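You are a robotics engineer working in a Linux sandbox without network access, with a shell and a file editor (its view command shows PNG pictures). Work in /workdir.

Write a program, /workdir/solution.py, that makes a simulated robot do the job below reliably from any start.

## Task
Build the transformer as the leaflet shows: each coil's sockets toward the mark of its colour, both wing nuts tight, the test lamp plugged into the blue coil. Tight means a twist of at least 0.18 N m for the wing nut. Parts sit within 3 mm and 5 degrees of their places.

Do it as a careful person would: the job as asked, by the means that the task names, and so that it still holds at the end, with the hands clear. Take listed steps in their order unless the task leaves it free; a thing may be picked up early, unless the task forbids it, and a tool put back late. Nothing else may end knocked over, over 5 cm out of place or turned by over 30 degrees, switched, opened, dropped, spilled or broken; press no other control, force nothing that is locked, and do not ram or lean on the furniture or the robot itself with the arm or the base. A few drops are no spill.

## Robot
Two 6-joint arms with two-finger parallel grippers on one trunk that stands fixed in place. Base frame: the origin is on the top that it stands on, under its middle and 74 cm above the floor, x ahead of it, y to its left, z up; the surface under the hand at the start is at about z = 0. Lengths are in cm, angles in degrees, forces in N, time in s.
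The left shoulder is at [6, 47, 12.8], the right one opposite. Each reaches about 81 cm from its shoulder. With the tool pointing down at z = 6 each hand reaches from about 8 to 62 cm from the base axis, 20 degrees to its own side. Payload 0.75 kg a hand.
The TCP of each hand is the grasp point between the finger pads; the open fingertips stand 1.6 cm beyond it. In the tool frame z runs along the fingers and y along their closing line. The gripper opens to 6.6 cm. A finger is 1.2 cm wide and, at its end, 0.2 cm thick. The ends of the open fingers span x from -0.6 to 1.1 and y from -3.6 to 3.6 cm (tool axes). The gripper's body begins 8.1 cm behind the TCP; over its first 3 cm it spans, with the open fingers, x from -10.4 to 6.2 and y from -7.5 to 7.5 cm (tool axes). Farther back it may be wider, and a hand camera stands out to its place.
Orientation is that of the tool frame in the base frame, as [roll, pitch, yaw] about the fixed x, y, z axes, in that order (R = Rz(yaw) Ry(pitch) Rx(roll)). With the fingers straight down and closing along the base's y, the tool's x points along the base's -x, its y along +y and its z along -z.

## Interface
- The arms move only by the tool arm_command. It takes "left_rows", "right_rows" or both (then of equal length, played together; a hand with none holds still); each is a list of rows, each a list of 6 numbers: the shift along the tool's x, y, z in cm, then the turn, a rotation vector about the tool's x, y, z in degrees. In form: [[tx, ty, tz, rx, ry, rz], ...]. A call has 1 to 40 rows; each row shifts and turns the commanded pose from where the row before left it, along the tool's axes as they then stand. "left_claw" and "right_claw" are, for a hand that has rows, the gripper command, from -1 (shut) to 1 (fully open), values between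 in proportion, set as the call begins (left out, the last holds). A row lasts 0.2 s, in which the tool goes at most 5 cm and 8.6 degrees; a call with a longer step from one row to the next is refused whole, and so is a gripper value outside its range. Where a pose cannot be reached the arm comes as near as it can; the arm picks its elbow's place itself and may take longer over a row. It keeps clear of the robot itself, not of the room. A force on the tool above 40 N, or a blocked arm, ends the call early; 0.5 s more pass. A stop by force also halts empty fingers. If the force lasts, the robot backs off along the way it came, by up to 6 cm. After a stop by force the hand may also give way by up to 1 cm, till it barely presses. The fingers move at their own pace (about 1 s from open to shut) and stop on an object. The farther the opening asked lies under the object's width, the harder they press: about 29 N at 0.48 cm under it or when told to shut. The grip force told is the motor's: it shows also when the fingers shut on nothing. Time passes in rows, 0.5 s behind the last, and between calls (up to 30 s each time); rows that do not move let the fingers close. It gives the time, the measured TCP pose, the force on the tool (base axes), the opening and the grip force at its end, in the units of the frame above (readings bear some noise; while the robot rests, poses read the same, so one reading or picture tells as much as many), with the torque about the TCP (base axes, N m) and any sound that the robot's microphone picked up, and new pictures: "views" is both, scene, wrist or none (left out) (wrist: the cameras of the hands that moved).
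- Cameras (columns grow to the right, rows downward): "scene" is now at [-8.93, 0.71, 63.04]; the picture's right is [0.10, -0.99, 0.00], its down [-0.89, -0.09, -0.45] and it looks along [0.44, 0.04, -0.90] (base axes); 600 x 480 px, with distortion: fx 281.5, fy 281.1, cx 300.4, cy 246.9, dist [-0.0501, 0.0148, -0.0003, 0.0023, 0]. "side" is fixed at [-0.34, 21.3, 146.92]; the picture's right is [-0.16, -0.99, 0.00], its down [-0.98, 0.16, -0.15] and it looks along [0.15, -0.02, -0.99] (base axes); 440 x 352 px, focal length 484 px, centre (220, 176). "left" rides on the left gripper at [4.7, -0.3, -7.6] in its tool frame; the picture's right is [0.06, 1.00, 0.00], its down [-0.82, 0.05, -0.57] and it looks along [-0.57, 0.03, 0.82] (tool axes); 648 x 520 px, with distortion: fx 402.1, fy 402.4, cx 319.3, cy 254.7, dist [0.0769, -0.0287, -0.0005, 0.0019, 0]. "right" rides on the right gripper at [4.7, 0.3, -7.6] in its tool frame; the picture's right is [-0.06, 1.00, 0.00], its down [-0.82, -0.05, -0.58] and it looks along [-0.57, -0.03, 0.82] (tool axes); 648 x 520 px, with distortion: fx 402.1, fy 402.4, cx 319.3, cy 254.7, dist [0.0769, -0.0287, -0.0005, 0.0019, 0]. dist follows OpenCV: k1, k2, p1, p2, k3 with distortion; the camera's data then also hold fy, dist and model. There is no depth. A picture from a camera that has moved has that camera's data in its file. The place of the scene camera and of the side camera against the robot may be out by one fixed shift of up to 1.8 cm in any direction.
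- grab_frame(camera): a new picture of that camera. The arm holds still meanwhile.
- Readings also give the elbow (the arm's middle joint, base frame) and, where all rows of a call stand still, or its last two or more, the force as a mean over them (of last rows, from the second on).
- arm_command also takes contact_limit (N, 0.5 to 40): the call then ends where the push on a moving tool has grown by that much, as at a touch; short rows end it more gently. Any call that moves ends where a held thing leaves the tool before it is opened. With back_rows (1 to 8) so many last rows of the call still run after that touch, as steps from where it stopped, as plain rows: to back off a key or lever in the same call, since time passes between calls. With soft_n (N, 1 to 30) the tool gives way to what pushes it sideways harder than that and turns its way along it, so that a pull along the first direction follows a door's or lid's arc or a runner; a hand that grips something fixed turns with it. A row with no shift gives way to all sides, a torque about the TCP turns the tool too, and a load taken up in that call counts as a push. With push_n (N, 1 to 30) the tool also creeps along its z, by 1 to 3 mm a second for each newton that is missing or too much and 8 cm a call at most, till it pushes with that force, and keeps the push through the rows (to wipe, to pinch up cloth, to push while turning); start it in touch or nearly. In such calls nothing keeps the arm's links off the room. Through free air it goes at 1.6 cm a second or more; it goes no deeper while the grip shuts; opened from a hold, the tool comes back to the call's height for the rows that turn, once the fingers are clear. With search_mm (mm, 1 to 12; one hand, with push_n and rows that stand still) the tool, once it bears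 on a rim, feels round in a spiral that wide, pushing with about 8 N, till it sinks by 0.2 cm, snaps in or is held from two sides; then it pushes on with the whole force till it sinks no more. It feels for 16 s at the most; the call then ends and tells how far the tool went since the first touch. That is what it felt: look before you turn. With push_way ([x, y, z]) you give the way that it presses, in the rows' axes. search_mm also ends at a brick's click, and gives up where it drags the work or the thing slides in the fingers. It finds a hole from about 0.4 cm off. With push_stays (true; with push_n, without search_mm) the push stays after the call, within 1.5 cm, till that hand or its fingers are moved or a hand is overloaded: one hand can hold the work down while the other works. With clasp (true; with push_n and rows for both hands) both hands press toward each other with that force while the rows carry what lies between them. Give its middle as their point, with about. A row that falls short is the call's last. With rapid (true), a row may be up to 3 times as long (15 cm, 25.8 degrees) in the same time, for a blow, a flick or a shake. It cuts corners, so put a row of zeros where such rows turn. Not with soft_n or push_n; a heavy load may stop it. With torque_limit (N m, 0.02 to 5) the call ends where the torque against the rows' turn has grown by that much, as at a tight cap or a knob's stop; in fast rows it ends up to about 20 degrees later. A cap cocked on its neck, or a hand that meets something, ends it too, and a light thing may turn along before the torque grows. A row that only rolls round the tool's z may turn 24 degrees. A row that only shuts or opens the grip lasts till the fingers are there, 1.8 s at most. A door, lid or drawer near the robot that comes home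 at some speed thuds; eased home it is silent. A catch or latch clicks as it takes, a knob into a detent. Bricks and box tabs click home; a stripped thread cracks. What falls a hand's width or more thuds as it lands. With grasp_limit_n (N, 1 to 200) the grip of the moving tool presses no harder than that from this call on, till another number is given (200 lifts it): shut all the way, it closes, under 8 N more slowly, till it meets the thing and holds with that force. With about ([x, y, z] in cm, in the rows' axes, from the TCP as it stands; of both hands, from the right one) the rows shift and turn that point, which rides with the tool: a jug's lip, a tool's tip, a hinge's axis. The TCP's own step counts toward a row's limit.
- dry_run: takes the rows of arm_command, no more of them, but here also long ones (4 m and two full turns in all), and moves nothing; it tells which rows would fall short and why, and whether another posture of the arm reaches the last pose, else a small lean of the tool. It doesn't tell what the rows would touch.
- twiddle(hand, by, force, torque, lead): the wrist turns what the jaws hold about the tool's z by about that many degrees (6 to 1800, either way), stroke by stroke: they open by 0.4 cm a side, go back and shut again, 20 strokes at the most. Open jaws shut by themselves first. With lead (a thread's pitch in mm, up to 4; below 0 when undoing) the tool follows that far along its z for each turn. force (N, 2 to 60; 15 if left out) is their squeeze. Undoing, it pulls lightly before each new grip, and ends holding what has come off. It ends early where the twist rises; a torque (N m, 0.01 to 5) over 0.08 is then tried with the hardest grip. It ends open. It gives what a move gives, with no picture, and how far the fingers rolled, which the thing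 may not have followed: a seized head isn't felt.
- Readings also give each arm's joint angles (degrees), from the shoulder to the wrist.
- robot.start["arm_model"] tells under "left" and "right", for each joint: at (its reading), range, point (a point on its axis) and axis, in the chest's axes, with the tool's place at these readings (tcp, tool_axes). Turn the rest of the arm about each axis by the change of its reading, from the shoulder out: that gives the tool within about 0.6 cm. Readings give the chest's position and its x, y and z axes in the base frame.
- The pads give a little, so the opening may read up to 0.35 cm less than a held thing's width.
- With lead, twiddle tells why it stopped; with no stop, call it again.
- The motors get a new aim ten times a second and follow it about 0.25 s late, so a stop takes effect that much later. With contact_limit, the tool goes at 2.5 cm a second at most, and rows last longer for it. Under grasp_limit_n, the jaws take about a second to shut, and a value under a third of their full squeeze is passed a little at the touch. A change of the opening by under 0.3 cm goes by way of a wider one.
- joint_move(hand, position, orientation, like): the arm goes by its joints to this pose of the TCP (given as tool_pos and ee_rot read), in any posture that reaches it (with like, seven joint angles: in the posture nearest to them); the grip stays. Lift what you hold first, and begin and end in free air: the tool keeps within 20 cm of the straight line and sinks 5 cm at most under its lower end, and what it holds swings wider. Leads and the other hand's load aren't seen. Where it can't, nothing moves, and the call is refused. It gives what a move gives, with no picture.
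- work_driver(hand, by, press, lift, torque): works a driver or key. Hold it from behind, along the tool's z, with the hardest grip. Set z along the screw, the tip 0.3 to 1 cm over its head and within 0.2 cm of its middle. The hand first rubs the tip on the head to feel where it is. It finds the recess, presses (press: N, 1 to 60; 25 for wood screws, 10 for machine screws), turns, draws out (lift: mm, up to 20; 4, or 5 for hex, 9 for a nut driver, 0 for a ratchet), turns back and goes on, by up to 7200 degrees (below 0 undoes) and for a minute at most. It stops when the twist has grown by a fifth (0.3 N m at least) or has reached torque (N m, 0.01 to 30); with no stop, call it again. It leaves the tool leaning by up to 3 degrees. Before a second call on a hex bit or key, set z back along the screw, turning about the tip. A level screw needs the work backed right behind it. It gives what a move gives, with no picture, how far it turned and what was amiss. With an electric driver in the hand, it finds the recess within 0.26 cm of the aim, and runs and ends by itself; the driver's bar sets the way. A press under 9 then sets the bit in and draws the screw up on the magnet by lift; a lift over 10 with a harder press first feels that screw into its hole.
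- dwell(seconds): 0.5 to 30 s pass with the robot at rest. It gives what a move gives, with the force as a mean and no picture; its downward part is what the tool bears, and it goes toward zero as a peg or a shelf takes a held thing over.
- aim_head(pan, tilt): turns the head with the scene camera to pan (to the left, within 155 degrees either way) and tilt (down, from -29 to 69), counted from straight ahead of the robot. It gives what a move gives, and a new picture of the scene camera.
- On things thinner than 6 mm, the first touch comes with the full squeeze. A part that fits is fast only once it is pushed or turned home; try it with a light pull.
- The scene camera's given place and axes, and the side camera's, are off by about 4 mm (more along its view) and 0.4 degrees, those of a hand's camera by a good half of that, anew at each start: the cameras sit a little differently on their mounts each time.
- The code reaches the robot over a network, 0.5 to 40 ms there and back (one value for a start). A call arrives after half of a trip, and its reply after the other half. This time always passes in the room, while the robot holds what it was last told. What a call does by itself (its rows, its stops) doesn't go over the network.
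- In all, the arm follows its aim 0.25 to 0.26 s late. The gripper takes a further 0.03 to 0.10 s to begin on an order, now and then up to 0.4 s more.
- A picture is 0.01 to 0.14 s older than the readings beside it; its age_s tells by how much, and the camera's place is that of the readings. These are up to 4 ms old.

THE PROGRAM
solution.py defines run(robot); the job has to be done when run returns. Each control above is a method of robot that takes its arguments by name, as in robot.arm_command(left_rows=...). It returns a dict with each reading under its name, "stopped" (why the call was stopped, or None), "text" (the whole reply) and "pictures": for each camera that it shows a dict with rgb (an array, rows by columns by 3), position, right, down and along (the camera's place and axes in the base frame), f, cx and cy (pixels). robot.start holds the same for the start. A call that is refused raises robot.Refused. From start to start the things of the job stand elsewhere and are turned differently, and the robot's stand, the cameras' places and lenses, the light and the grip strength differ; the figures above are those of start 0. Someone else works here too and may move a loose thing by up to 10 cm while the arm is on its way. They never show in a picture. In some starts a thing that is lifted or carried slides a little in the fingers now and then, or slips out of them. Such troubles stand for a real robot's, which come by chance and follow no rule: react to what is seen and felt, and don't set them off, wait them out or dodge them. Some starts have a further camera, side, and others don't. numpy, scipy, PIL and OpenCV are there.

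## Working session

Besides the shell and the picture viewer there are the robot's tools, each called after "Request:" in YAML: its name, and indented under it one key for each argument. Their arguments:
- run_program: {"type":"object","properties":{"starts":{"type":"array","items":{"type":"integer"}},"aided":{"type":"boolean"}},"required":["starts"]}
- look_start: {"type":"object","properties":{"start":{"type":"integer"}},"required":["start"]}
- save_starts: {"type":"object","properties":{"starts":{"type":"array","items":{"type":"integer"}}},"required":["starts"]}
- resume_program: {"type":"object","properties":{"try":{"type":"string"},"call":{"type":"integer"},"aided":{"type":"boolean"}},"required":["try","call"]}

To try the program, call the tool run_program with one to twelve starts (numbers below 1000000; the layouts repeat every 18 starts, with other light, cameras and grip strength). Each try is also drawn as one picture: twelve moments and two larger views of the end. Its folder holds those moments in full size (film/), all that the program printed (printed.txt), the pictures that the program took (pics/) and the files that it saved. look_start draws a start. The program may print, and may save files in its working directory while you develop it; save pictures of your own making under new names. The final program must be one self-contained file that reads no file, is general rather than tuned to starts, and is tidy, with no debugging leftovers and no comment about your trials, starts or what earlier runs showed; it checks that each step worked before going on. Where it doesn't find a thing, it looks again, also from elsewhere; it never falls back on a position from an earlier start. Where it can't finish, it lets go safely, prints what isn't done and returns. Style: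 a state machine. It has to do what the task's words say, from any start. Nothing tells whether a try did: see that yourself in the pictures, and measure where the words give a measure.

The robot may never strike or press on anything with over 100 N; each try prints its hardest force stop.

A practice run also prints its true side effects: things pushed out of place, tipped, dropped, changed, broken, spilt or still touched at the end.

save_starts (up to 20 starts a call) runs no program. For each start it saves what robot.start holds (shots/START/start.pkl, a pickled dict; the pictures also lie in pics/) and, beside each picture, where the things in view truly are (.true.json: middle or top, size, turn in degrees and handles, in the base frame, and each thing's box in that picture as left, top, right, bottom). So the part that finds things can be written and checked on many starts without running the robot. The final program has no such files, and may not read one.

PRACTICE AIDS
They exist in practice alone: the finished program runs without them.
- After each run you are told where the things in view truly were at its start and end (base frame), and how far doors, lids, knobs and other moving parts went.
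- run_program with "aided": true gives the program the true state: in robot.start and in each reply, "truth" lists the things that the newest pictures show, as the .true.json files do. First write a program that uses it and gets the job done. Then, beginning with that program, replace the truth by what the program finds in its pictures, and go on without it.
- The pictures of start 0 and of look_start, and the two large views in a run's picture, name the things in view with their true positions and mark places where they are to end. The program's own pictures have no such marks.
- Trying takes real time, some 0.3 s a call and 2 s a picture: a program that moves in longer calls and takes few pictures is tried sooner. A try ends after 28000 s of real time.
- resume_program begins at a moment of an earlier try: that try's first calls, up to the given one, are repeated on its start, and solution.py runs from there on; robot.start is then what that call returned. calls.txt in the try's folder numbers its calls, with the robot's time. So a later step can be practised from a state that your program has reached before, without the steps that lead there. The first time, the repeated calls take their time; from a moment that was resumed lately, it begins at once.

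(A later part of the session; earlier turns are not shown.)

```bash
cd /workdir; sed -n 860,1250p solution.py
```

```text
        layers[:] = saved
        best, probes = [], shape.points[::9]
        for _, grain, T in sorted(found, key=lambda item: -item[0]):
            if all(norm(apply(T, probes) - apply(B, probes)).mean() > 3 * grain for B in best):
                best.append(T)
            if len(best) == count:
                break
        return best

    def colour_agrees(self, view, name):
        spots = SHAPES[name].spots[SHAPES[name].spots[:, 3] <= BLUE]
        points = apply(inv(self.camera(view)[0]) @ self[name], spots[:, :3])
        shown = view.shows(points)
        return not shown.any() or view.colour(view.pixel(points[shown]), spots[shown, 3], 2) > 0.3

    def evidence(self, views, name, guess):
        """How strongly pictures of one moment speak for a guess (as mount takes it). Takes them in if they do."""
        self.mount(name, *guess)
        total = 0.0
        for view in views:
            fit, weight = self.absorb(view, [name], 3 * (guess[2] is LEANING)).get(name, (0, 0))
            if view is views[0] and (fit < FOUND or not self.colour_agrees(view, name)):
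                return 0.0
            total += (fit - FOUND) * weight / SHAPES[name].weight
        return total * np.sqrt(3 / len(views))

    def note_ghost(self, name):
        """Notes that a thing's pose didn't stand a closer look, which counts against finding it so again."""
        self.ghosts.append((kind_of(name), apply(self[name], SHAPES[name].frame)))

    def ghosts_like(self, name):
        shape = SHAPES[name]
        return sum(distance(shape.boxes, apply(inv(self[name]), points), np.max) < 0.6
                   for kind, points in self.ghosts if kind == kind_of(name))

    def discover(self, views, name, guesses=(), rests=(), may_lean=False):
        """Looks for a thing afresh: at some guesses, then at rests, each with its area. Gives the evidence."""
        self.forget(name)
        value, cov, rated, slants = dict(self.value), self.cov.copy(), [(0, None, None)], []

        def rate(guess, first, credit=0.0):
            order = sorted(views, key=lambda other: other is not first)
            credit += self.evidence(order, name, guess)
            rated.append((credit - 0.12 * self.ghosts_like(name), order, guess))
            self.value, self.cov = dict(value), cov.copy()

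        def uncertain(_):
            return all(evidence < CERTAIN for evidence, _, _ in rated)

        for guess in guesses:
            where = self[guess[0]] @ guess[1]
            rate(guess, min(views, key=lambda view: norm(gap(self.camera(view)[0], where)[:3])), 0.1)
        for (rest, area), view in itertools.takewhile(uncertain, itertools.product(rests, views)):
            for rank, T in enumerate(self.search(view, name, rest, area)):
                place = inv(self["stand"]) @ T
                rate((None, T, FRESH_STAND) if name == "stand" else ("stand", place, FRESH), view)
                slants += [(place, view)] if may_lean and rank < 3 else []
        for place, view in itertools.takewhile(uncertain, slants):
            rate(("stand", place, LEANING), view, -0.13)
        evidence, order, guess = max(rated, key=lambda item: item[0])
        if evidence < CONVINCED:
            self.forget(name)
            return 0
        self.evidence(order, name, guess)
        return evidence


# ---------------------------------------------------------------------------------------------- arms

JOINTS = [0, 1, 3, 4, 5, 6]
FRICTION_LEAD = np.array([[0.09, 0.45, 0.2, 0.1, 0.1, 0.12], [-0.09, -0.7, -0.4, -0.1, -0.1, -0.12]])
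LOADED = np.array([0, 1, 1, 0, 0, 0])
JOINT_SCATTER = 0.08
STILL = [0.0] * 6
FULL_OPENING = 6.6


def hand_pose(p, yaw, lean=(0, 0, 0)):
    return pose(p, rot(lean) @ rot(Z, yaw) @ DOWN)


class Arm:
    """One arm's kinematics, its last readings, and the pose that it is commanded to."""

    def __init__(self, hand, start):
        model, chest = start["arm_model"][hand], pose(start["chest position"], np.transpose(start["chest axes"]))
        self.hand, self.side = hand, 1 if hand == "left" else -1
        self.zero, self.limits = np.array(model["at"])[JOINTS], np.array(model["range"])[JOINTS].T
        self.points = apply(chest, model["point"])[JOINTS]
        self.axes = unit(np.array(model["axis"])[JOINTS]) @ chest[:3, :3].T
        self.tip = chest @ pose(model["tcp"], rot(rotvec(np.transpose(model["tool_axes"]))))
        self.read(start)
        self.command, self.friction = self.reading, FRICTION_LEAD.copy()

    def read(self, reply):
        position, angles, joints, self.width, self.grip, force, moment = (reply[f"{self.hand}_{key}"] for key in (
            "tool_pos", "ee_rot", "joint angles", "grip_width", "grip_force", "contact_force", "moment"))
        self.reading = pose(position, Rotation.from_euler("xyz", angles, degrees=True).as_matrix())
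        self.joints, self.force, self.moment = np.array(joints)[JOINTS], np.array(force), np.array(moment)
        self.jacobian = self.forward(self.joints)[1]

    def forward(self, joints):
        """The tool's pose and its step for a degree of each joint."""
        G, points, axes = np.eye(4), [], []
        for point, axis, angle in zip(self.points, self.axes, joints - self.zero):
            points.append(apply(G, point))
            axes.append(G[:3, :3] @ axis)
            R = rot(axis, angle)
            G = G @ pose(point - R @ point, R)
        T = G @ self.tip
        return T, np.r_[np.radians(np.cross(axes, T[:3, 3] - points)).T, np.transpose(axes)]

    def lean_and_yaw(self, T):
        """A tool's attitude, with the yaw counted in the range that the last joint can reach."""
        axis = np.cross(-Z, T[:3, 2])
        lean = unit(axis) * np.degrees(np.arctan2(norm(axis), -T[2, 2]))
        outward = T[:2, 3] - self.points[0, :2]
        middle = np.degrees(np.arctan2(outward[1], outward[0]))
        return lean, middle + wrap(yaw_of(rot(-lean) @ T[:3, :3] @ DOWN) - middle)

    def reaches(self, T):
        """Whether the arm takes a pose with its joints well within their ranges."""
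        outward = T[:2, 3] - self.points[0, :2]
        swing = -self.side * np.degrees(np.arctan2(outward[1], outward[0]))
        joints = np.array([swing, 10, 75, 0, 95, swing + self.side * self.lean_and_yaw(T)[1]])
        for _ in range(25):
            here, jacobian = self.forward(joints)
            step = np.linalg.solve(jacobian.T @ jacobian + 1e-4 * np.eye(6), jacobian.T @ gap(T, here))
            joints = joints + step * min(1, 30 / max(np.abs(step).max(), 1e-9))
            if np.abs(step).max() < 0.05:
                room = np.minimum(joints - self.limits[0], self.limits[1] - joints)
                return (room > [5, 5, 18, 5, 5, 8]).all() and joints[4] > 15
        return False

    def line(self, A, B, stride):
        """Poses from A (left out) to B, as far apart as a row may go."""
        (lean0, yaw0), (lean1, yaw1) = self.lean_and_yaw(A), self.lean_and_yaw(B)
        turn = np.hypot(norm(lean1 - lean0), yaw1 - yaw0)
        count = int(max(norm(B[:3, 3] - A[:3, 3]) / stride, turn / 7.5)) + 1
        return [hand_pose(A[:3, 3] + t * (B[:3, 3] - A[:3, 3]), yaw0 + t * (yaw1 - yaw0), lean0 + t * (lean1 - lean0))
                for t in np.arange(1, count + 1) / count]

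    def rows(self, poses):
        """The rows that take the command through these poses."""
        rows = []
        for B in poses:
            step = gap(B, self.command)
            rolling = norm(step[:3]) + norm(np.cross(step[3:], B[:3, 2])) < 1e-6
            count = int(max(norm(step[:3]) / 4.8, norm(step[3:]) / (23.5 if rolling else 8.4))) + 1
            for _ in range(count):
                rows.append((both(self.command).T @ step / count).tolist())
                self.command = nudged(self.command, step / count)
        return rows

    def roll_left(self):
        """How far the tool can still turn clockwise."""
        return self.limits[1, 5] + np.sign(self.jacobian[3:, 5] @ self.reading[:3, 2]) * -self.joints[5] - 6

    def twist(self):
        """The torque against a clockwise turn of the tool."""
        return -self.moment @ self.reading[:3, 2]

    def lead(self):
        """By how much the command is ahead of each joint."""
        return np.linalg.solve(self.jacobian, gap(self.command, self.reading))

    def lead_for(self, motion, lead):
        """The leads that just overcome friction for joints that are to move, and leave the others at rest."""
        upper, lower = self.friction
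        margin = np.minimum(0.3, (upper - lower) / 2)
        resting = np.clip(lead, lower + margin, upper - margin)
        return np.where(np.abs(motion) < 0.02, resting, np.where(motion > 0, upper, lower))

    def learn(self, asked, moved):
        """Corrects the leads at which the joints break loose, after a move in free air."""
        went = np.abs(moved) > 0.1
        rising = np.where(went, moved, asked) > 0
        surplus = self.lead() - np.where(rising, *self.friction)
        surplus *= np.where(went, 1, 1.5 * (surplus * asked > 0)) * (0.3 + 0.2 * LOADED)
        self.friction += np.where([rising, ~rising], 1, np.where(LOADED, 0.5 * went, 1)) * surplus
        excess = np.maximum(np.diff(self.friction, axis=0) - 0.7 * np.diff(FRICTION_LEAD, axis=0), 0)
        self.friction += excess * [[0.5], [-0.5]]


class Trouble(Exception):
    """A step didn't work."""


class Stopped(Trouble):
    """A move ended early."""


class Lost(Trouble):
    """A thing isn't where it was thought to be."""

    def __init__(self, name, what):
        super().__init__(f"the {name} {what}")
        self.name = name


class Rig:
    """The robot as the job uses it. Poses are true ones, as the belief has them."""

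    def __init__(self, robot):
        self.robot, self.heard = robot, ""
        self.arms = {hand: Arm(hand, robot.start) for hand in HANDS}
        views = {hand: View(hand, robot.start["pictures"][hand]) for hand in HANDS}
        self.belief = Belief(self.arms, {hand: inv(self.arms[hand].reading) @ views[hand].told for hand in HANDS})
        for hand in HANDS:
            self.belief.absorb(views[hand], [hand], 3)

    def call(self, control, **arguments):
        reply = getattr(self.robot, control)(**arguments)
        self.heard += str(reply.get("heard", ""))
        for hand, arm in self.arms.items():
            before = arm.reading
            arm.read(reply)
            self.belief.moved(hand, gap(arm.reading, before))
        return reply

    def picture(self, camera):
        view = View(camera, self.robot.grab_frame(camera=camera)["pictures"][camera])
        if camera in HANDS:
            view.cover_fingers(self.belief.value[camera, "mount"], self.arms[camera].width)
        return view

    def send(self, hand, poses, pause=1, opening=None, **options):
        """Commands poses as the readings have them."""
        arm = self.arms[hand]
        if opening is not None:
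            options[hand + "_claw"] = float(np.clip(2 * opening / FULL_OPENING - 1, -1, 1))
        rows = (arm.rows(poses) if poses else []) + [STILL] * pause
        for first in range(0, len(rows), 40):
            reply = self.call("arm_command", **{hand + "_rows": rows[first:first + 40]}, **options)
            if reply["stopped"] or "out of reach" in reply["text"]:
                arm.command = arm.reading
                raise Stopped(f"the {hand} arm was stopped: {reply['stopped'] or 'out of reach'}")

    def go(self, hand, *goals, stride=3.0, **options):
        """Moves through poses in free air, with the joints' friction allowed for."""
        arm, path, poses = self.arms[hand], [self.belief[hand]], []
        for goal in goals:
            path += arm.line(path[-1], goal, stride)
        joints, jacobian, lead = arm.joints, arm.jacobian, arm.lead()
        for A, B in zip(path, path[1:]):
            motion = np.linalg.solve(jacobian.T @ jacobian + 1e-4 * np.eye(6), jacobian.T @ gap(B, A))
            joints = joints + motion
            jacobian, lead = arm.forward(joints)[1], arm.lead_for(motion, lead)
            poses.append(nudged(B, jacobian @ lead - self.belief.reading_error(hand, jacobian)))
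        self.send(hand, poses, **options)
        arm.learn(0 * motion, motion * (np.abs(motion) > 0.25))

    def step(self, hand, goal, point, weights, free=True):
        """One short move of a point toward its goal. Joints that would add more scatter than help stay at rest."""
        arm, tool = self.arms[hand], self.belief[hand]
        measure = weights[:, None] * lever(point - tool[:3, 3])
        effect, error = measure @ arm.jacobian, measure @ gap(goal, tool)
        choices = []
        for used in itertools.product((0, 1), repeat=6):
            A = effect * used
            asked = np.linalg.solve(A.T @ A + 1e-4 * np.eye(6), A.T @ error)
            choices.append((norm(A @ asked - error) ** 2 + JOINT_SCATTER ** 2 * (A * A).sum(), asked))
        asked, before = min(choices, key=lambda choice: choice[0])[1], arm.reading
        lead = arm.lead_for(asked, arm.lead())
        shares = np.linspace(0, 1, int(norm(arm.jacobian[:3] @ asked) / 0.6) + 2)[1:]
        self.send(hand, [nudged(before, arm.jacobian @ (lead + share * asked)) for share in shares])
        if free:
            arm.learn(asked, np.linalg.solve(arm.jacobian, gap(arm.reading, before)))
        return asked.any()

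    def miss(self, hand, goal, point, weights):
        tool = self.belief[hand]
        return norm(weights * (lever(point - tool[:3, 3]) @ gap(goal, tool)))

    def settle(self, hand, goal, point, weights, tolerance, tries=6):
        for _ in range(tries):
            if self.miss(hand, goal, point, weights) < tolerance or not self.step(hand, goal, point, weights):
                break

    def roll(self, hand, degrees, stride, **options):
        """Turns the tool about its own axis, clockwise as seen from the wrist."""
        shares = np.linspace(0, 1, int(abs(degrees) / stride) + 2)[1:]
        self.send(hand, [self.arms[hand].command @ turned(share * degrees) for share in shares], **options)

    def ease(self, hand):
        """Takes off a push that would move the hand once the fingers let go."""
        arm = self.arms[hand]
        resting = arm.lead_for(np.zeros(6), arm.lead())
        if np.abs(resting - arm.lead()).max() > 0.4:
            self.send(hand, [nudged(arm.reading, arm.jacobian @ resting)])

    def grip(self, hand, opening):
        self.send(hand, [], pause=2 + int(abs(opening - self.arms[hand].width) / 3), opening=opening)


# ------------------------------------------------------------------------------------------ planning

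Handle = collections.namedtuple("Handle", "centre axis width bite cost")
Seat = collections.namedtuple("Seat", "base place entry")
Grasp = collections.namedtuple("Grasp", "hand handle tool pickup opening seat")
FINGERTIPS, WRIST, REACH = 1.62, 20.0, 59.0
TRUNK = np.array([[[-6.0, -6, 0], [6, 6, 60]]])
UPRIGHT_ENOUGH = -0.56
EASY, DEAD_END = 3, 12
COST = operator.itemgetter(0)

WINGS, HUB = Handle([0, 0, 1.15], Y, 3.4, 0.8, 0), Handle([0, 0, 0.6], X, 1.5, 0.25, 1)
HANDLES = {"core": [Handle([0, k * LIMB, 5.1], Y, 2.0, 1.0, 0) for k in (1, -1)],
           "coil": [Handle([0, 0, 3.2], axis, 5.2, 1.0, 0) for axis in (X, Y)],
           "yoke": [Handle([0, y, 1], axis, 2.0, 0.65, abs(y) / 2) for axis in (X, Z) for y in (0, 2, -2, 3.8, -3.8)],
           "bar": [Handle([0, y, 0.4], X, 2.0, 0.3, abs(y) / 2) for y in (0, 2.5, -2.5, 5, -5)],
           "nut": [WINGS, HUB],
           "lamp": [Handle([0, 0, 0.95], Y, 3.6, 0.6, 0), Handle([0, 0, 0.95], X, 1.66, 0.6, 0)]}

# How the fingers may come round a handle: their spare opening, their slant toward one side, the cost.
ENTRIES = ((1.6, 0, 0), (1.0, 0, 0.3), (0.6, 0, 1), (1.2, 15, 1.2), (1.2, -15, 1.2), (1.6, 27, 2), (1.6, -27, 2))


def screwed(name, seat):
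    return name in NUTS and seat.base == "stand"


def plugged(seat):
    return seat.base == "blue coil"


def suits(name, grasp):
    """Whether a grasp is upright enough for what is to be done at its seat."""
    if screwed(name, grasp.seat):
        return grasp.handle is WINGS and tilt_of(grasp.pickup) > 179
    return tilt_of(grasp.tool) > 159 or not plugged(grasp.seat)


def variants(name, seat, step=45):
    """A seat in all the turns in which the thing may sit in it."""
    yaws = range(0, 180, step) if screwed(name, seat) else (0, 180) if SHAPES[name].symmetric else (0,)
    return [seat._replace(place=seat.place @ turned(yaw)) for yaw in yaws]


def seatings(name, seat):
    """Guesses at the ways in which a part may sit in its seat. A nut may be anywhere along its thread."""
    return [(seat.base, raised(turn.place, level), spread([0.05, 0.05, 0.13], [0.8, 0.8, 6]))
            for turn in variants(name, seat, 12) for level in ((0.05, 0.3, 0.55) if name in NUTS else (0,))]


class Planner:
    """Chooses grasps and paths that are in reach and clear of the things."""

    def __init__(self, rig):
        self.arms, self.belief = rig.arms, rig.belief

    def goal(self, seat):
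        return self.belief[seat.base] @ seat.place

    def clearance(self, boxes, T, skip=()):
        """How far boxes at a pose are from the lying things and the robot's trunk."""
        corners = apply(T, boxes[:, CORNERS, range(3)].reshape(-1, 3))
        lo, hi, least = corners.min(0) - 4, corners.max(0) + 4, distance(TRUNK, corners)
        for name in self.belief.known - {"board", *skip, *self.belief.holder}:
            shape, B = SHAPES[name], self.belief[name]
            points = apply(B, shape.frame)
            if (points.min(0) < hi).all() and (points.max(0) > lo).all():
                least = min(least, distance(boxes, apply(inv(T), points)),
                            distance(shape.boxes, apply(inv(B), corners)))
        return least

    def room(self, boxes, T, skip=()):
        """The same with the board and the table."""
        lowest = apply(T, boxes[:, CORNERS, range(3)])[..., 2].min()
        return min(self.clearance(boxes, T, skip), lowest - self.ground(T[:3, 3]))

    def ground(self, point):
        """The level of the board, or beside it of the table."""
        board = self.belief["board"]
        on_board = (np.abs(apply(inv(board), point))[:2] < SHAPES["board"].hi[:2] + 1).all()
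        return board[2, 3] - (0 if on_board else BOARD_TOP)

    def stretch(self, hand, T):
        """The distance of the wrist from the shoulder."""
        return norm(T[:3, 3] - WRIST * T[:3, 2] - self.arms[hand].points[1])

    def in_reach(self, hand, T):
        """A pose leaned toward the shoulder as far as the arm needs."""
        axis = unit(np.cross(T[:3, 3] - self.arms[hand].points[1], Z))
        for _ in range(30):
            if self.stretch(hand, T) < REACH - 1:
                break
            T = nudged(T, np.r_[0, 0, 0, 2 * axis])
        return T

    def strain(self, hand, T, lift):
```

```bash
cd /workdir; sed -n 1250,1600p solution.py
```

```text
    def strain(self, hand, T, lift):
        """The cost of holding the tool at a pose and lifting it from there."""
        lean, stretch = 180 - tilt_of(T), self.stretch(hand, raised(T, lift))
        return lean / 60 + max(stretch - 54, 0) ** 2 / 20 if lean < 56 and stretch < REACH else np.inf

    def crowding(self, name, T, opening):
        """The cost of what is near the hand at a pose."""
        room = self.room(hand_boxes(opening), T, [name])
        return 6 * max(0.25 - room, 0) if room > -0.1 else np.inf

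    def best_entry(self, name, here, grasp, entries):
        """The cost and the grasp for the best way round a handle. Wings roll away under a steep slant."""
        best, centre = (np.inf, grasp), pose(apply(inv(grasp.tool), grasp.handle.centre))
        for spare, slant, cost in entries:
            if cost < best[0] and (grasp.handle is not WINGS or abs(slant) < 20):
                pickup = grasp.tool @ centre @ pose(R=rot(X, slant)) @ inv(centre)
                opening = min(grasp.handle.width + spare, FULL_OPENING)
                cost += self.crowding(name, here @ pickup, opening)
                best = min(best, (cost, grasp._replace(pickup=pickup, opening=opening)), key=COST)
        return best

    def pickups(self, name, here, entries):
        """The grasps, with their costs and still without a seat, that take a thing up from a pose."""
        found = []
        for handle, lean, way in itertools.product(HANDLES[kind_of(name)], range(-180, 180, 10), (1, -1)):
            closing, along = way * handle.axis, rot(handle.axis, lean) @ (X if handle.axis is Z else -Z)
            for share in (1, 0.7, 0.3) if (here[:3, :3] @ along)[2] < UPRIGHT_ENOUGH else ():
                tool = pose(handle.centre + along * (share * handle.bite - FINGERTIPS),
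                            np.array([np.cross(closing, along), closing, along]).T)
                cost, grasp = self.best_entry(name, here, Grasp(None, handle, tool, tool, None, None), entries)
                found += [(cost + handle.cost + 1.5 * (1 - share) + self.strain(hand, here @ grasp.pickup, 2),
                           grasp._replace(hand=hand)) for hand in HANDS]
                if cost == 0:
                    break
        return [(cost, grasp) for cost, grasp in found if cost < np.inf]

    def best_grasp(self, name, here, pickups, seats):
        """The cost and the grasp that best takes a thing from a pose to one of the seats."""
        found, best = [], (np.inf, None)
        for seat, goal in ((seat, self.goal(seat)) for seat in seats):
            for cost, grasp in pickups:
                grasp, end = grasp._replace(seat=seat), goal @ grasp.tool
                if end[2, 2] < UPRIGHT_ENOUGH and suits(name, grasp):
                    facing = end[:2, 0] @ unit(self.arms[grasp.hand].points[0, :2] - goal[:2, 3])
                    found.append((cost + self.strain(grasp.hand, end, seat.entry + 1) - 0.3 * facing, grasp, end))
        for cost, grasp, end in sorted(found, key=COST):
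            if cost < best[0]:
                cost += self.crowding(name, end, grasp.handle.width + 0.3)
            if cost < best[0] and all(self.arms[grasp.hand].reaches(T) for T in (here @ grasp.pickup, end)):
                best = cost, grasp
        return best

    def spots(self, name, toward):
        """Lists of free places for leaving a thing on its way toward a point, one list for each attitude."""
        shape, board, here = SHAPES[name], self.belief["board"], self.belief[name][:3, 3]
        if name == "lamp" and "lamp holder" in self.belief.known:
            yield [Seat("lamp holder", pose(), PIN_LENGTH)]
        for attitude in attitudes(name):
            yaws = range(0, 180 if shape.symmetric and tilt_of(attitude) < 1 else 360, 45)
            places = [pose([x, y, 0], rot(Z, yaw)) @ attitude
                      for x in np.arange(-10, 11, 2.5) for y in np.arange(-25, 26, 2.5) for yaw in yaws]
            places.sort(key=lambda T: norm(apply(board, T[:3, 3]) - [here, toward]).sum())
            free = (Seat("board", place, 0.5) for place in places
                    if (np.abs(apply(place, shape.frame))[:, :2] < SHAPES["board"].hi[:2] - 1).all()
                    and self.clearance(shape.boxes, board @ place, [name]) > 2.5)
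            yield list(itertools.islice(free, 0, 180, 3))

    def next_grasp(self, name, seat):
        """The grasp that takes a thing to its seat, or else to a place and an attitude that are nearer to that."""
        here, goals = self.belief[name], variants(name, seat)
        pickups = self.pickups(name, here, ENTRIES)
        best = self.best_grasp(name, here, pickups, goals)
        for spots in self.spots(name, self.goal(seat)[:3, 3]) if pickups and best[0] > EASY else ():
            for spot, there in ((spot, self.goal(spot)) for spot in spots):
                cost, grasp = self.best_grasp(name, here, pickups, variants(name, spot))
                if cost + 2 < best[0]:
                    onward = self.best_grasp(name, there, self.pickups(name, there, ENTRIES[:1]), goals)[0]
                    best = min(best, (cost + 2 + min(onward, DEAD_END), grasp), key=COST)
            if best[1]:
                break
            goals = [turn for spot in spots[::4] for turn in variants(name, spot)] + goals
        if not best[1]:
            raise Lost(name, "seems to lie where no grasp takes it to its place")
        return best[1]

    def nearest_spot(self, name, grasp):
        """A place for leaving a held thing."""
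        def cost(seat):
            T = self.goal(seat) @ inv(self.belief.value[name])
            if not self.arms[grasp.hand].reaches(T):
                return np.inf
            swing = abs(gap(T, self.belief[grasp.hand])[5])
            return self.strain(grasp.hand, T, 2) + self.crowding(name, T, grasp.handle.width + 1) + swing / 180

        for spots in self.spots(name, self.belief[name][:3, 3]):
            seat = min((turn for spot in spots for turn in variants(name, spot)), key=cost, default=None)
            if seat and cost(seat) < np.inf:
                return seat
        raise Trouble(f"there is no place to leave the {name}")

    def viewpoint(self, point, away):
        """A hand, and its pose, whose camera looks at a point from about that far off, past the things."""
        around, found = point + np.array([X, -X, Y, -Y]) * 1.5, []
        for hand, yaw, more in itertools.product(HANDS, range(0, 360, 30), (0, 4, 8)):
            mount, upright = self.belief.value[hand, "mount"], hand_pose(point, yaw)
            T = self.in_reach(hand, shifted(upright, point - apply(upright @ mount, (away + more) * Z)))
            if self.room(hand_boxes(FULL_OPENING), T) > 2 and self.arms[hand].reaches(T):
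                hiding = sum(hidden(SHAPES[name].boxes, apply(inv(self.belief[name]), (T @ mount)[:3, 3]),
                                    apply(inv(self.belief[name]), around)).sum() for name in self.belief.known)
                swing = abs(gap(T, self.belief[hand])[5])
                found.append((hiding + more / 8 + 3 * self.strain(hand, T, 0) + swing / 360, hand, T))
        if not found:
            raise Trouble("no hand gets near enough for a closer look")
        return min(found, key=COST)[1:]

    def route(self, hand, goal, width):
        """Poses that rise, pass over the things and come down on a goal."""
        arm, start, belief = self.arms[hand], self.belief[hand], self.belief
        bodies = [(hand_boxes(width), np.eye(4))]
        bodies += [(SHAPES[name].boxes, belief.value[name]) for name, by in belief.holder.items() if by == hand]
        line, rises = [start] + arm.line(start, goal, 1.5), []
        for T in line:
            rise = 0.0
            while rise < 18 and min(self.room(boxes, self.in_reach(hand, raised(T, rise)) @ B)
                                    for boxes, B in bodies) < 1.3:
                rise += 0.75
            rises.append(rise)
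        if max(rises) == 0:
            return [goal]
        rises = np.array([max(rises[max(i - 1, 0):i + 2]) for i in range(len(line))])
        ridge = [0]
        while ridge[-1] < len(line) - 1:
            slopes = (rises[ridge[-1] + 1:] - rises[ridge[-1]]) / np.arange(1, len(line) - ridge[-1])
            ridge.append(len(line) - 1 - slopes[::-1].argmax())
        return [self.in_reach(hand, raised(line[i], rises[i])) for i in ridge] + [goal]


# ------------------------------------------------------------------------------------------ handling

SEATED, PRIED = 0.2, 0.035
BUMP, FIRST_TWIST, SNAG, TIGHT = 16, 0.14, 0.2, 0.42
REGRIP_OPENING = 4.8
FEELS = 0.12 * np.array([[0, 0], [0, 0], [1, 0], [-1, 0], [0, 1], [0, -1], [2, 0], [-2, 0]])


def entered(name):
    """The level over its seat at which a part has gone in; nuts and lamp are then still to be fastened."""
    return 0.85 if name in NUTS else 0.6 if name == "lamp" else SEATED


class Handler:
    """Picks things up, sets them in, screws them on and lets go of them."""

    def __init__(self, rig):
        self.rig, self.arms, self.belief, self.planner = rig, rig.arms, rig.belief, Planner(rig)

    def travel(self, hand, goal, opening=None):
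        opening = None if hand in self.belief.holder.values() else opening
        width = max(self.arms[hand].width, opening or 0)
        self.rig.go(hand, *self.planner.route(hand, goal, width), opening=opening)

    def rise(self, hand, height):
        tool = self.belief[hand]
        self.rig.go(hand, raised(tool, min(height, 2.5)), self.planner.in_reach(hand, raised(tool, height)), stride=1.2)

    def sight(self, hand, name, shift, turn, least=FOUND):
        """Looks at a thing that may have shifted and turned by so much. What shows of it has to fit."""
        self.belief.loosen(name, spread(shift, turn))
        fits = self.belief.observe(self.rig.picture(hand), [name])
        if name in fits and fits[name][0] < least:
            raise Lost(name, "isn't where it was")

    def approach(self, name, grasp):
        """Brings the open fingers round a thing. One that has fallen over shows less well and may lie aslant."""
        rig, belief, hand = self.rig, self.belief, grasp.hand
        slant, least = (0.1, FOUND) if tilt_of(belief[name]) < 5 else (3, FOUND - 0.08)
        self.travel(hand, self.planner.in_reach(hand, raised(belief[name] @ grasp.pickup, 5)), FULL_OPENING)
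        self.sight(hand, name, [0.3, 0.3, 0.02], [slant, slant, 3], least)
        rig.go(hand, raised(belief[name] @ grasp.pickup, 2.7), stride=1.2, opening=grasp.opening)
        self.sight(hand, name, [0.1, 0.1, 0.01], [0.1, 0.1, 1], least - 0.08)
        rig.go(hand, raised(belief[name] @ grasp.pickup, 0.5), stride=0.5, contact_limit=BUMP)
        self.sight(hand, name, [0.1, 0.1, 0.01], [0.1, 0.1, 1], 0)

    def take(self, name, grasp, tolerance=0.13):
        """Shuts the fingers on a thing, which lines it up with them."""
        belief, hand, handle = self.belief, grasp.hand, grasp.handle
        goal = belief[name] @ grasp.pickup
        self.rig.settle(hand, goal, goal[:3, 3], spread([0.7, 0.7, 1], 0.04), tolerance)
        self.rig.grip(hand, 0)
        self.rig.heard = ""
        if not self.gripped(grasp):
            raise Lost(name, "wasn't caught by the fingers")
        belief.attach(name, hand)
        slant = norm(gap(grasp.pickup, grasp.tool)[3:])
        belief.loosen(name, spread([0.08, 0.4, 0.05 + slant / 80], [4 + slant, 1, 6]))
        held, change = belief.entry(name)
        axis, offset = held[:3, :3] @ handle.axis, held[:3, :3] @ handle.centre
        swing = np.degrees(np.cross(axis, np.sign(axis[1]) * Y))
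        belief.tell((lever(offset) @ change)[[1, 3, 5]], [-held[1, 3] - offset[1], swing[0], swing[2]],
                    [0.04, 0.7 + slant, 0.7])

    def gripped(self, grasp):
        return -0.4 < self.arms[grasp.hand].width - grasp.handle.width < 0.15

    def check_hold(self, name, grasp, shift=0.03, turn=0.4):
        """Looks how a thing sits in the fingers. Tells whether the picture shows the work well, too."""
        view = self.rig.picture(grasp.hand)
        fits = self.belief.follow(view, name, shift, turn)
        fit, weight = pooled(self.belief.observe(view), self.belief.work())
        if not (seen(name, fits) and self.gripped(grasp)):
            raise Trouble(f"the {name} has slipped")
        return fit > FOUND + 0.05 and weight > 40

    def check_from_afar(self, name, grasp):
        """Looks at the work and a held thing with the other two cameras."""
        shown = False
        for camera in ("scene", OTHER[grasp.hand]):
            view = self.rig.picture(camera)
            shown |= seen("stand", self.belief.observe(view))
            self.belief.absorb(view, [name], 3)
        if not shown:
            raise Lost("stand", "isn't where it was")

    def level(self, name, seat):
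        return self.belief[name][2, 3] - self.planner.goal(seat)[2, 3]

    def aim(self, name, seat, height):
        """For a held thing at a height over a seat: the tool's pose, the point that counts, the errors' weights."""
        place, swing = raised(self.planner.goal(seat), height), 0.015 * SHAPES[name].radius
        return place @ inv(self.belief.value[name]), place[:3, 3], spread([1, 1, 0.35], [max(swing, 0.04), 0.04, swing])

    def lower(self, name, seat, to, stride, pushes):
        """Lowers a held thing step by step, pushing a little harder where it sticks. Tells whether it got there.

        It stops when the thing pries the fingers apart, for then it has caught on something and is tipping.
        """
        hand = self.belief.holder[name]
        stalls, widest = 0, self.arms[hand].width + PRIED
        while (before := self.level(name, seat)) > to and stalls < pushes and "snap" not in self.rig.heard:
            height = max(before - stride, to - 0.2) - 0.4 * stalls
            self.rig.step(hand, *self.aim(name, seat, height), free=False)
            stalls = stalls + 1 if before - self.level(name, seat) < 0.08 else 0
            if self.arms[hand].width > widest:
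                return False
        return before <= to

    def put_down(self, name, grasp):
        """Stands a held thing on the board."""
        hand, seat = grasp.hand, grasp.seat
        self.travel(hand, self.planner.in_reach(hand, self.aim(name, seat, 2.5)[0]))
        self.belief.follow(view := self.rig.picture(hand), name, 0.08, 1.5)
        self.belief.observe(view)
        self.rig.go(hand, self.aim(name, seat, 0.8)[0], stride=0.7)
        self.lower(name, seat, -0.15, 0.5, 1)

    def set_in(self, name, grasp):
        """Brings a held thing over its seat and lowers it, feeling whether it goes in."""
        rig, hand, seat = self.rig, grasp.hand, grasp.seat
        self.travel(hand, self.planner.in_reach(hand, self.aim(name, seat, seat.entry + 2)[0]))
        if not self.check_hold(name, grasp, 0.08, 1.5):
            self.check_from_afar(name, grasp)
        axes, height = rot(Z, yaw_of(self.belief.relative(hand, seat.base) @ pose(R=DOWN)))[:, :2], seat.entry
        for feel in FEELS:
            tried = seat._replace(place=shifted(seat.place, axes @ feel))
            rig.go(hand, self.aim(name, tried, height + 0.6)[0], stride=0.7)
            rig.settle(hand, *self.aim(name, tried, height + 0.3), 0.1, 4)
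            self.check_hold(name, grasp)
            rig.settle(hand, *self.aim(name, tried, height + 0.25), 0.05)
            if self.lower(name, tried, seat.entry - 0.35, 0.35, 2):
                self.lower(name, seat, 0.03, 0.6, 1 if name in NUTS else 2)
            self.belief.jostled(seat.base)
            self.check_hold(name, grasp, 0.05, 1)
            if self.level(name, seat) < entered(name):
                return
            self.check_from_afar(name, grasp)
            height = max(self.level(name, seat), seat.entry)
        raise Trouble(f"the {name} doesn't go in")

    def push_home(self, name, grasp):
        """Pushes a plug in until it snaps or goes no deeper."""
        self.lower(name, grasp.seat, -1, 0.3, 5)
        self.belief.jostled(grasp.seat.base)
        self.check_hold(name, grasp, 0.05, 1)
        if "snap" not in self.rig.heard and self.level(name, grasp.seat) > SEATED:
            raise Trouble(f"the {name} doesn't go home")

    def square_up(self, name, grasp, seat):
        """Steers the part that a held plug sits in square onto its own seat, from which the push may have turned it."""
        part, square = grasp.seat.base, Seat(seat.base, seat.place @ grasp.seat.place, 0)
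        for _ in range(3):
            if abs(yaw_of(inv(self.planner.goal(seat)) @ self.belief[part])) < 2:
                break
            self.rig.settle(grasp.hand, *self.aim(name, square, self.level(name, square)), 0.06, 2)
            self.belief.jostled(part)
            self.check_hold(name, grasp, 0.05, 1)

    def let_go(self, name, grasp):
        """Opens the fingers and draws them off."""
        self.rig.ease(grasp.hand)
        self.belief.detach(name)
        self.rig.grip(grasp.hand, min(grasp.handle.width + 0.7, FULL_OPENING))
        self.rise(grasp.hand, 5.5)
        self.rig.grip(grasp.hand, FULL_OPENING)

    def sight_on_stud(self, name, grasp):
        """Looks at a nut on its stud, which may have turned any way."""
        belief, view = self.belief, self.rig.picture(grasp.hand)
        belief.cov = belief.cov + belief.sway(0.02, 0.2)
        belief.observe(view, [name])
        if not belief.discover([view], name, seatings(name, grasp.seat)):
            raise Lost(name, "isn't on its stud")

    def stroke(self, hand):
        """Gives a held nut up to half a turn. Tells whether it met resistance."""
        try:
            self.rig.roll(hand, min(180, self.arms[hand].roll_left()), 12, torque_limit=FIRST_TWIST)
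        except Stopped:
            return True
        return False

    def regrip(self, name, grasp, degrees):
        """Lets go of a nut on its stud, turns the hand by so much and takes the nut anew."""
        rig, belief, hand = self.rig, self.belief, grasp.hand
        rig.ease(hand)
        belief.detach(name)
        rig.grip(hand, REGRIP_OPENING)
        over_bar = belief[hand][2, 3] - FINGERTIPS - self.planner.goal(grasp.seat)[2, 3]
        if over_bar < 0.3:
            rig.settle(hand, raised(belief[hand], 0.55 - over_bar), belief[hand][:3, 3], spread(1, 0.04), 0.15)
        rig.roll(hand, degrees, 23, torque_limit=SNAG)
        self.sight_on_stud(name, grasp)
        miss = gap(belief[name] @ grasp.pickup, belief[hand])
        if norm(miss[:2]) > 0.8:
            raise Trouble(f"the hand has strayed from the {name}")
        if abs(miss[5]) > 90:
            belief.value[name] = belief.value[name] @ turned(180)
        self.take(name, grasp, 0.2)

    def tighten(self, name, grasp):
        """Takes a nut by its hub, where the fingers can't slip past its wings, and twists it tight."""
        arm, across = self.arms[grasp.hand], turned(90) @ grasp.tool
        hub = grasp._replace(handle=HUB, tool=across, pickup=across)
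        self.regrip(name, hub, -90 if arm.roll_left() < 200 else 90)
        if self.level(name, grasp.seat) > SEATED:
            raise Trouble(f"the {name} binds before it is down")
        while arm.twist() < TIGHT:
            if arm.roll_left() < 5 or not self.gripped(hub):
                raise Trouble(f"the {name} doesn't come tight")
            self.rig.roll(grasp.hand, 5, 5, pause=2)
```

```bash
cd /workdir; sed -n 1600,1960p solution.py
```

```text
# ----------------------------------------------------------------------------------------------- job

ORDER = ("core", "red coil", "blue coil", "yoke", "clamp bar", *NUTS, "lamp")
FASTENED = (*NUTS, "lamp")
WORK_AREA = np.array([[10, -35], [55, 35]])
HEAD_AIMS = [(0, 58), (20, 52), (-20, 52), (0, 66), (0, 45)]
ASIDE = np.array([30, 32, 26])
LOOKOUTS = [(-1.5, 27, 23), (-11, 25, 22), (9, 25, 22), (-2, 16, 24), (-11, 14, 22), (7, 14, 22), (-2, 36, 24)]
WAITING = (-1.5, 35, 23)
FALL_RANGE, CLOSE_RANGE = 12, 7
ROUND_ABOUT = [np.zeros(2)] + [radius * rot(Z, angle)[:2, 0] for radius in (10, 19) for angle in range(0, 360, 60)]
MOST_TROUBLES, MOST_PICKS, MOST_STROKES = 10, 12, 24


class Job:
    """The state machine. Each state is a method that gives the next state."""

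    def __init__(self, robot):
        self.rig = Rig(robot)
        self.handler = Handler(self.rig)
        self.robot, self.belief, self.planner = robot, self.rig.belief, self.handler.planner
        self.name, self.grasp, self.red_side, self.located = ORDER[0], None, None, False
        self.built, self.studs, self.lost_at, self.misses = {}, {}, {}, 0
        self.picks, self.troubles = collections.Counter(), collections.Counter()

    def run(self, state):
        while state:
            try:
                state = state()
            except (Trouble, self.robot.Refused) as trouble:
                print(f"Trouble at the {self.name}: {trouble}.")
                if isinstance(trouble, Lost) and trouble.name == "stand":
                    self.located = False
                elif isinstance(trouble, Lost):
                    self.belief.note_ghost(trouble.name)
                    self.drop(trouble.name)
                self.troubles[self.name] += 1
                state = self.recover if self.troubles[self.name] <= MOST_TROUBLES else self.give_up

    # Helpers

    def drop(self, name):
        """Gives up what was known of a thing's place."""
        self.belief.forget(name)
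        self.built.pop(name, None)
        self.lost_at.setdefault(name, self.belief[name][:2, 3])

    def seat(self, name):
        """Where a part belongs."""
        if name == "core":
            return Seat("stand", pose(), 2.0)
        if name.endswith("coil"):
            upon = turned(180 * round(yaw_of(self.belief.relative("core", "stand")) / 180))
            return Seat("core", upon @ pose([0, LIMB * self.red_side * (1 if name == "red coil" else -1), 2]), 4.6)
        if name == "yoke":
            return Seat("core", pose(CORE_HEIGHT * Z), 0.6)
        if name == "clamp bar":
            return Seat("stand", pose(BAR_LEVEL * Z), STUD_TOP - BAR_LEVEL)
        if name == "lamp":
            return Seat("blue coil", pose(SOCKETS), PIN_LENGTH)
        level = BAR_LEVEL + BAR_THICKNESS
        return Seat("stand", pose([0, POST * self.studs[name], level]), STUD_TOP - level)

    def offset(self, name):
        return inv(self.planner.goal(self.seat(name))) @ self.belief[name]

    def in_place(self, name):
        """Whether a part sits in its seat, though it may still have to be fastened."""
        T = self.offset(name)
        yaw = 0 if name in NUTS else wrap(yaw_of(T), 180 if SHAPES[name].symmetric else 360)
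        return norm(T[:2, 3]) < 0.3 and abs(T[2, 3]) < entered(name) + 0.1 and max(tilt_of(T), abs(yaw)) < 5

    def share_studs(self):
        """Gives each nut the stud on its side."""
        sides = [self.belief.relative(name, "stand")[1, 3] if name in self.belief.known else 0 for name in NUTS]
        self.studs = dict(zip(NUTS, (1, -1) if sides[0] > sides[1] else (-1, 1)))

    def station(self, hand, place):
        """Takes a hand over its end of the board, looking along it."""
        board, side = self.belief["board"], self.rig.arms[hand].side
        yaw = wrap(yaw_of(board), 180)
        goal = hand_pose(board[:3, 3] + rot(Z, yaw) @ (np.array(place) * [1, side, 1]), yaw - 90 * side)
        if norm(gap(goal, self.belief[hand]) * spread(1, 0.1)) > 2:
            self.handler.travel(hand, self.planner.in_reach(hand, goal), FULL_OPENING)

    def guesses(self, name):
        """The ways in which a part that has been handled may sit in its seat."""
        return seatings(name, self.seat(name)) if self.picks[name] and self.seat(name).base in self.belief.known else []

    def area(self, name, margin):
        """The corners of the ground that a thing covers."""
        points = apply(self.belief[name], SHAPES[name].frame)[:, :2]
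        return np.array([points.min(0) - margin, points.max(0) + margin])

    def laid_out(self, name):
        """The ways in which a part stands on the board or on its fixture, each with the area where it may."""
        heights = [-SHAPES[FIXTURES[name]].lo[2]] if name in FIXTURES else []
        return [(pose((self.belief["board"][2, 3] + height) * Z), self.area("board", 2))
                for height in heights + [0] * (name != "lamp")]

    def fallen(self, name, point, reach):
        """The ways in which a part may have come to lie near a point, each with the area where it may."""
        belief, board, near = self.belief, self.area("board", 0), point + np.array([[-reach], [reach]])
        grounds = [(belief["board"][2, 3], board), (belief["stand"][2, 3], self.area("stand", 0))]
        for other in self.built if SHAPES[name].radius > 3 else ():
            grounds.append((belief[other][2, 3] + SHAPES[other].hi[2], self.area(other, 1)))
        for end, axis in itertools.product((0, 1), repeat=2):
            beside = self.area("board", 8)
            beside[1 - end, axis] = board[end, axis]
            grounds.append((belief["board"][2, 3] - BOARD_TOP, beside))
        rests = [(raised(T, level), area) for level, area in grounds for T in attitudes(name)]
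        if (fixture := FIXTURES.get(name)) in belief.known:
            rests.insert(0, (pose(belief[fixture][2, 3] * Z), self.area(fixture, 2)))
        return [(rest, np.clip(near, *area)) for rest, area in rests]

    def read_marks(self, views):
        """Which of the stand's marks is the red one."""
        lead = 0
        for view, side in itertools.product(views, (1, -1)):
            points = MARK * [1, side, 1] + np.outer(np.linspace(-2.2, 2.2, 9), Y)
            points = apply(inv(self.belief.camera(view)[0]) @ self.belief["stand"], points)
            for pixel in view.pixel(points[view.shows(points)]):
                lead += side * (view.colour(pixel[None], [RED], 2) - view.colour(pixel[None], [BLUE], 2))
        return np.sign(lead) if abs(lead) > 3 else None

    def look_over(self, lookout):
        """Takes pictures of the board from both ends and from the head, and drops what they don't show."""
        for hand in HANDS:
            self.station(hand, lookout)
        views, support = [self.rig.picture(camera) for camera in (*HANDS, "scene")], collections.Counter()
        for view in views[::-1]:
            for name, (fit, weight) in self.belief.observe(view).items():
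                support[name] += (fit - FOUND + 0.1) * weight / SHAPES[name].weight
        if support["stand"] < 0:
            raise Lost("stand", "isn't where it was")
        for name in PARTS:
            if support[name] < -0.1:
                self.drop(name)
        return views

    def look_for(self, name, views):
        """Gives the evidence for a part. One that lies raised and untouched also shows where its fixture is."""
        belief, rests, astray = self.belief, self.laid_out(name), name == self.name and name in self.lost_at
        if astray:
            rests += self.fallen(name, self.lost_at[name], FALL_RANGE * (1 + self.misses % 2))
        evidence = belief.discover(views, name, self.guesses(name), rests, astray)
        if evidence and name in FIXTURES and not self.picks[name] and belief.relative(name, "board")[2, 3] > 0.5:
            belief.mount(FIXTURES[name], name, pose(), spread([0.1, 0.1, 0.02], [0.1, 0.1, 1.5]))
        return evidence

    def look_closely(self, point, guesses=()):
        """Looks for the next part round a point, from near by. Tells whether it is found."""
        belief, name = self.belief, self.name
        hand, T = self.planner.viewpoint(point, 17 + 1.5 * SHAPES[name].radius)
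        self.station(OTHER[hand], WAITING)
        self.handler.travel(hand, T, FULL_OPENING)
        belief.forget(name)
        belief.observe(view := self.rig.picture(hand))
        rests = self.fallen(name, point[:2], CLOSE_RANGE)
        return belief.discover([view], name, [*guesses, *self.guesses(name)], rests, may_lean=True)

    def free_hand(self):
        """Opens the working hand and draws it off."""
        if self.name in self.belief.holder:
            self.drop(self.name)
        if self.grasp and self.belief[self.grasp.hand][2, 3] < WAITING[2] - 3:
            hand = self.grasp.hand
            self.rig.ease(hand)
            self.rig.grip(hand, np.clip(self.grasp.handle.width + 1, self.rig.arms[hand].width, FULL_OPENING))
            self.handler.rise(hand, 5)

    def carries(self):
        """Whether the working hand holds a part that isn't in its seat."""
        return self.name in self.belief.holder and self.handler.gripped(self.grasp) and not self.in_place(self.name)

    def back_off(self):
        """Lifts a held part clear of its seat."""
        seat = self.grasp.seat
        if norm(gap(self.belief[self.name], self.planner.goal(seat))[:2]) < 1:
            self.handler.rise(self.grasp.hand, 1.5 + max(seat.entry - self.handler.level(self.name, seat), 0))

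    def divert(self):
        """Sends a held part to a place near by instead of its seat."""
        self.back_off()
        self.grasp = self.grasp._replace(seat=self.planner.nearest_spot(self.name, self.grasp))

    def fastening(self):
        """The state that fastens the held part in the place that it is taken to, if it needs one."""
        if screwed(self.name, self.grasp.seat):
            return self.screw
        return self.plug if plugged(self.grasp.seat) else None

    # States

    def locate(self):
        """Finds the stand and the board with the head's camera."""
        belief = self.belief
        for hand, arm in self.rig.arms.items():
            self.handler.travel(hand, hand_pose(ASIDE * [1, arm.side, 1], -45 * arm.side), FULL_OPENING)
        for pan, tilt in HEAD_AIMS:
            self.rig.call("aim_head", pan=pan, tilt=tilt)
            belief.loosen("scene", spread(0.2, 0.3))
            views = [self.rig.picture("scene")]
            if not belief.discover(views, "stand", (), [(pose(PLATE_TOP * Z), WORK_AREA)]):
                continue
            for name, place in self.built.items():
                belief.mount(name, "stand", place, spread(0.03, 0.2))
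            rests = [(pose(BOARD_TOP * Z), self.area("stand", 2))]
            if "board" in belief.known or belief.discover(views, "board", (), rests):
                self.located = True
                return self.survey
        raise Trouble("the stand and its board aren't to be seen")

    def survey(self):
        """Looks for the parts, each time from another place while the next one isn't found."""
        views = self.look_over(LOOKOUTS[self.misses % len(LOOKOUTS)])
        self.red_side = self.red_side or self.read_marks(views)
        evidence = {name: self.look_for(name, views) for name in PARTS if name not in self.belief.known}
        doubtful = self.name in self.lost_at and evidence.get(self.name, CERTAIN) < CERTAIN
        return self.examine if doubtful else self.resume

    def examine(self):
        """Looks closely where a part that has gone astray seems to be, then round where it was lost."""
        belief, name = self.belief, self.name
        if name in belief.known:
            guess = "stand", belief.relative(name, "stand"), spread([0.3, 0.3, 0.08], 5)
            if self.look_closely(apply(belief[name], SHAPES[name].middle), [guess]):
                return self.resume
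            belief.note_ghost(name)
        point = np.clip(self.lost_at[name] + ROUND_ABOUT[self.misses], *self.area("board", 3))
        self.look_closely(np.r_[point, PLATE_TOP])
        return self.resume

    def resume(self):
        """Goes on with the job if the marks and the next part have been found, or else with the search."""
        if self.red_side and self.name in self.belief.known:
            return self.carry if self.belief.holder else self.choose
        self.misses += 1
        if self.misses < len(ROUND_ABOUT):
            return self.survey
        print(f"The {self.name if self.red_side else 'red mark'} isn't to be seen.")
        return self.give_up

    def choose(self):
        """Takes the leaflet's first step that isn't done, and plans its grasp."""
        todo = [name for name in ORDER if name not in self.built]
        if not todo:
            return self.inspect
        name = self.name = todo[0]
        if name not in self.belief.known:
            return self.survey
        if name in NUTS and not self.studs:
            self.share_studs()
        if self.in_place(name) and name not in FASTENED:
            return self.confirm
        if self.picks[name] == MOST_PICKS:
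            return self.give_up
        self.grasp = self.planner.next_grasp(name, self.seat(name))
        return self.pick

    def pick(self):
        name, grasp = self.name, self.grasp
        self.station(OTHER[grasp.hand], WAITING)
        self.handler.approach(name, grasp)
        self.picks[name] += 1
        self.handler.take(name, grasp)
        self.lost_at.pop(name, None)
        self.misses = 0
        if self.in_place(name) and self.fastening():
            return self.fastening()
        self.handler.rise(grasp.hand, 2.5)
        self.handler.check_hold(name, grasp, 0.1, 2)
        return self.carry

    def carry(self):
        return self.put_down if self.grasp.seat.base == "board" else self.place

    def put_down(self):
        self.handler.put_down(self.name, self.grasp)
        return self.release

    def place(self):
        self.handler.set_in(self.name, self.grasp)
        return self.fastening() or self.release

    def release(self):
        self.handler.let_go(self.name, self.grasp)
        self.handler.sight(self.grasp.hand, self.name, 0.08, 1.5)
        return self.choose

    def screw(self):
        for _ in range(MOST_STROKES):
            if self.handler.stroke(self.grasp.hand):
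                return self.tighten
            self.handler.regrip(self.name, self.grasp, -180)
        raise Trouble(f"the {self.name} doesn't run down")

    def tighten(self):
        self.handler.tighten(self.name, self.grasp)
        self.handler.let_go(self.name, self.grasp)
        self.handler.sight_on_stud(self.name, self.grasp)
        return self.confirm

    def plug(self):
        self.handler.push_home(self.name, self.grasp)
        self.handler.square_up(self.name, self.grasp, self.seat(self.grasp.seat.base))
        self.handler.let_go(self.name, self.grasp)
        self.handler.sight(self.grasp.hand, self.name, 0.08, 1.5)
        return self.confirm if self.in_place(self.name) else self.choose

    def confirm(self):
        """Notes a part as built in, resting flat on its seat."""
        name, seat, T = self.name, self.seat(self.name), self.offset(self.name)
        flat, change = self.belief.between(self.belief.thing(seat.base), self.belief.thing(name))
        self.belief.loosen(name, spread([0, 0, 0.2], [2, 2, 0]))
        error = gap(seat.place @ turned(yaw_of(T)), flat)
        self.belief.tell(change[2:5], error[2:5], [0.02, 0.15, 0.15])
        self.built[name] = self.belief.relative(name, "stand")
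        return self.choose

    def recover(self):
        """Gets the hands clear. A held part is left near by, unless the stand has to be found first."""
        if not self.carries():
            self.free_hand()
        elif self.located:
            self.divert()
            return self.carry
        else:
            self.back_off()
        return self.survey if self.located else self.locate

    def inspect(self):
        """Looks the finished work over with the hands clear."""
        self.look_over(LOOKOUTS[0])
        return self.finish if len(self.built) == len(ORDER) else self.choose

    def finish(self):
        print("The transformer is built.")

    def give_up(self):
        with contextlib.suppress(Trouble, self.robot.Refused):
            if self.carries():
                self.divert()
                self.carry()()
        with contextlib.suppress(Trouble, self.robot.Refused):
            self.free_hand()
        print("Not done:", ", ".join(name for name in ORDER if name not in self.built))


def run(robot):
    job = Job(robot)
    job.run(job.locate)
```

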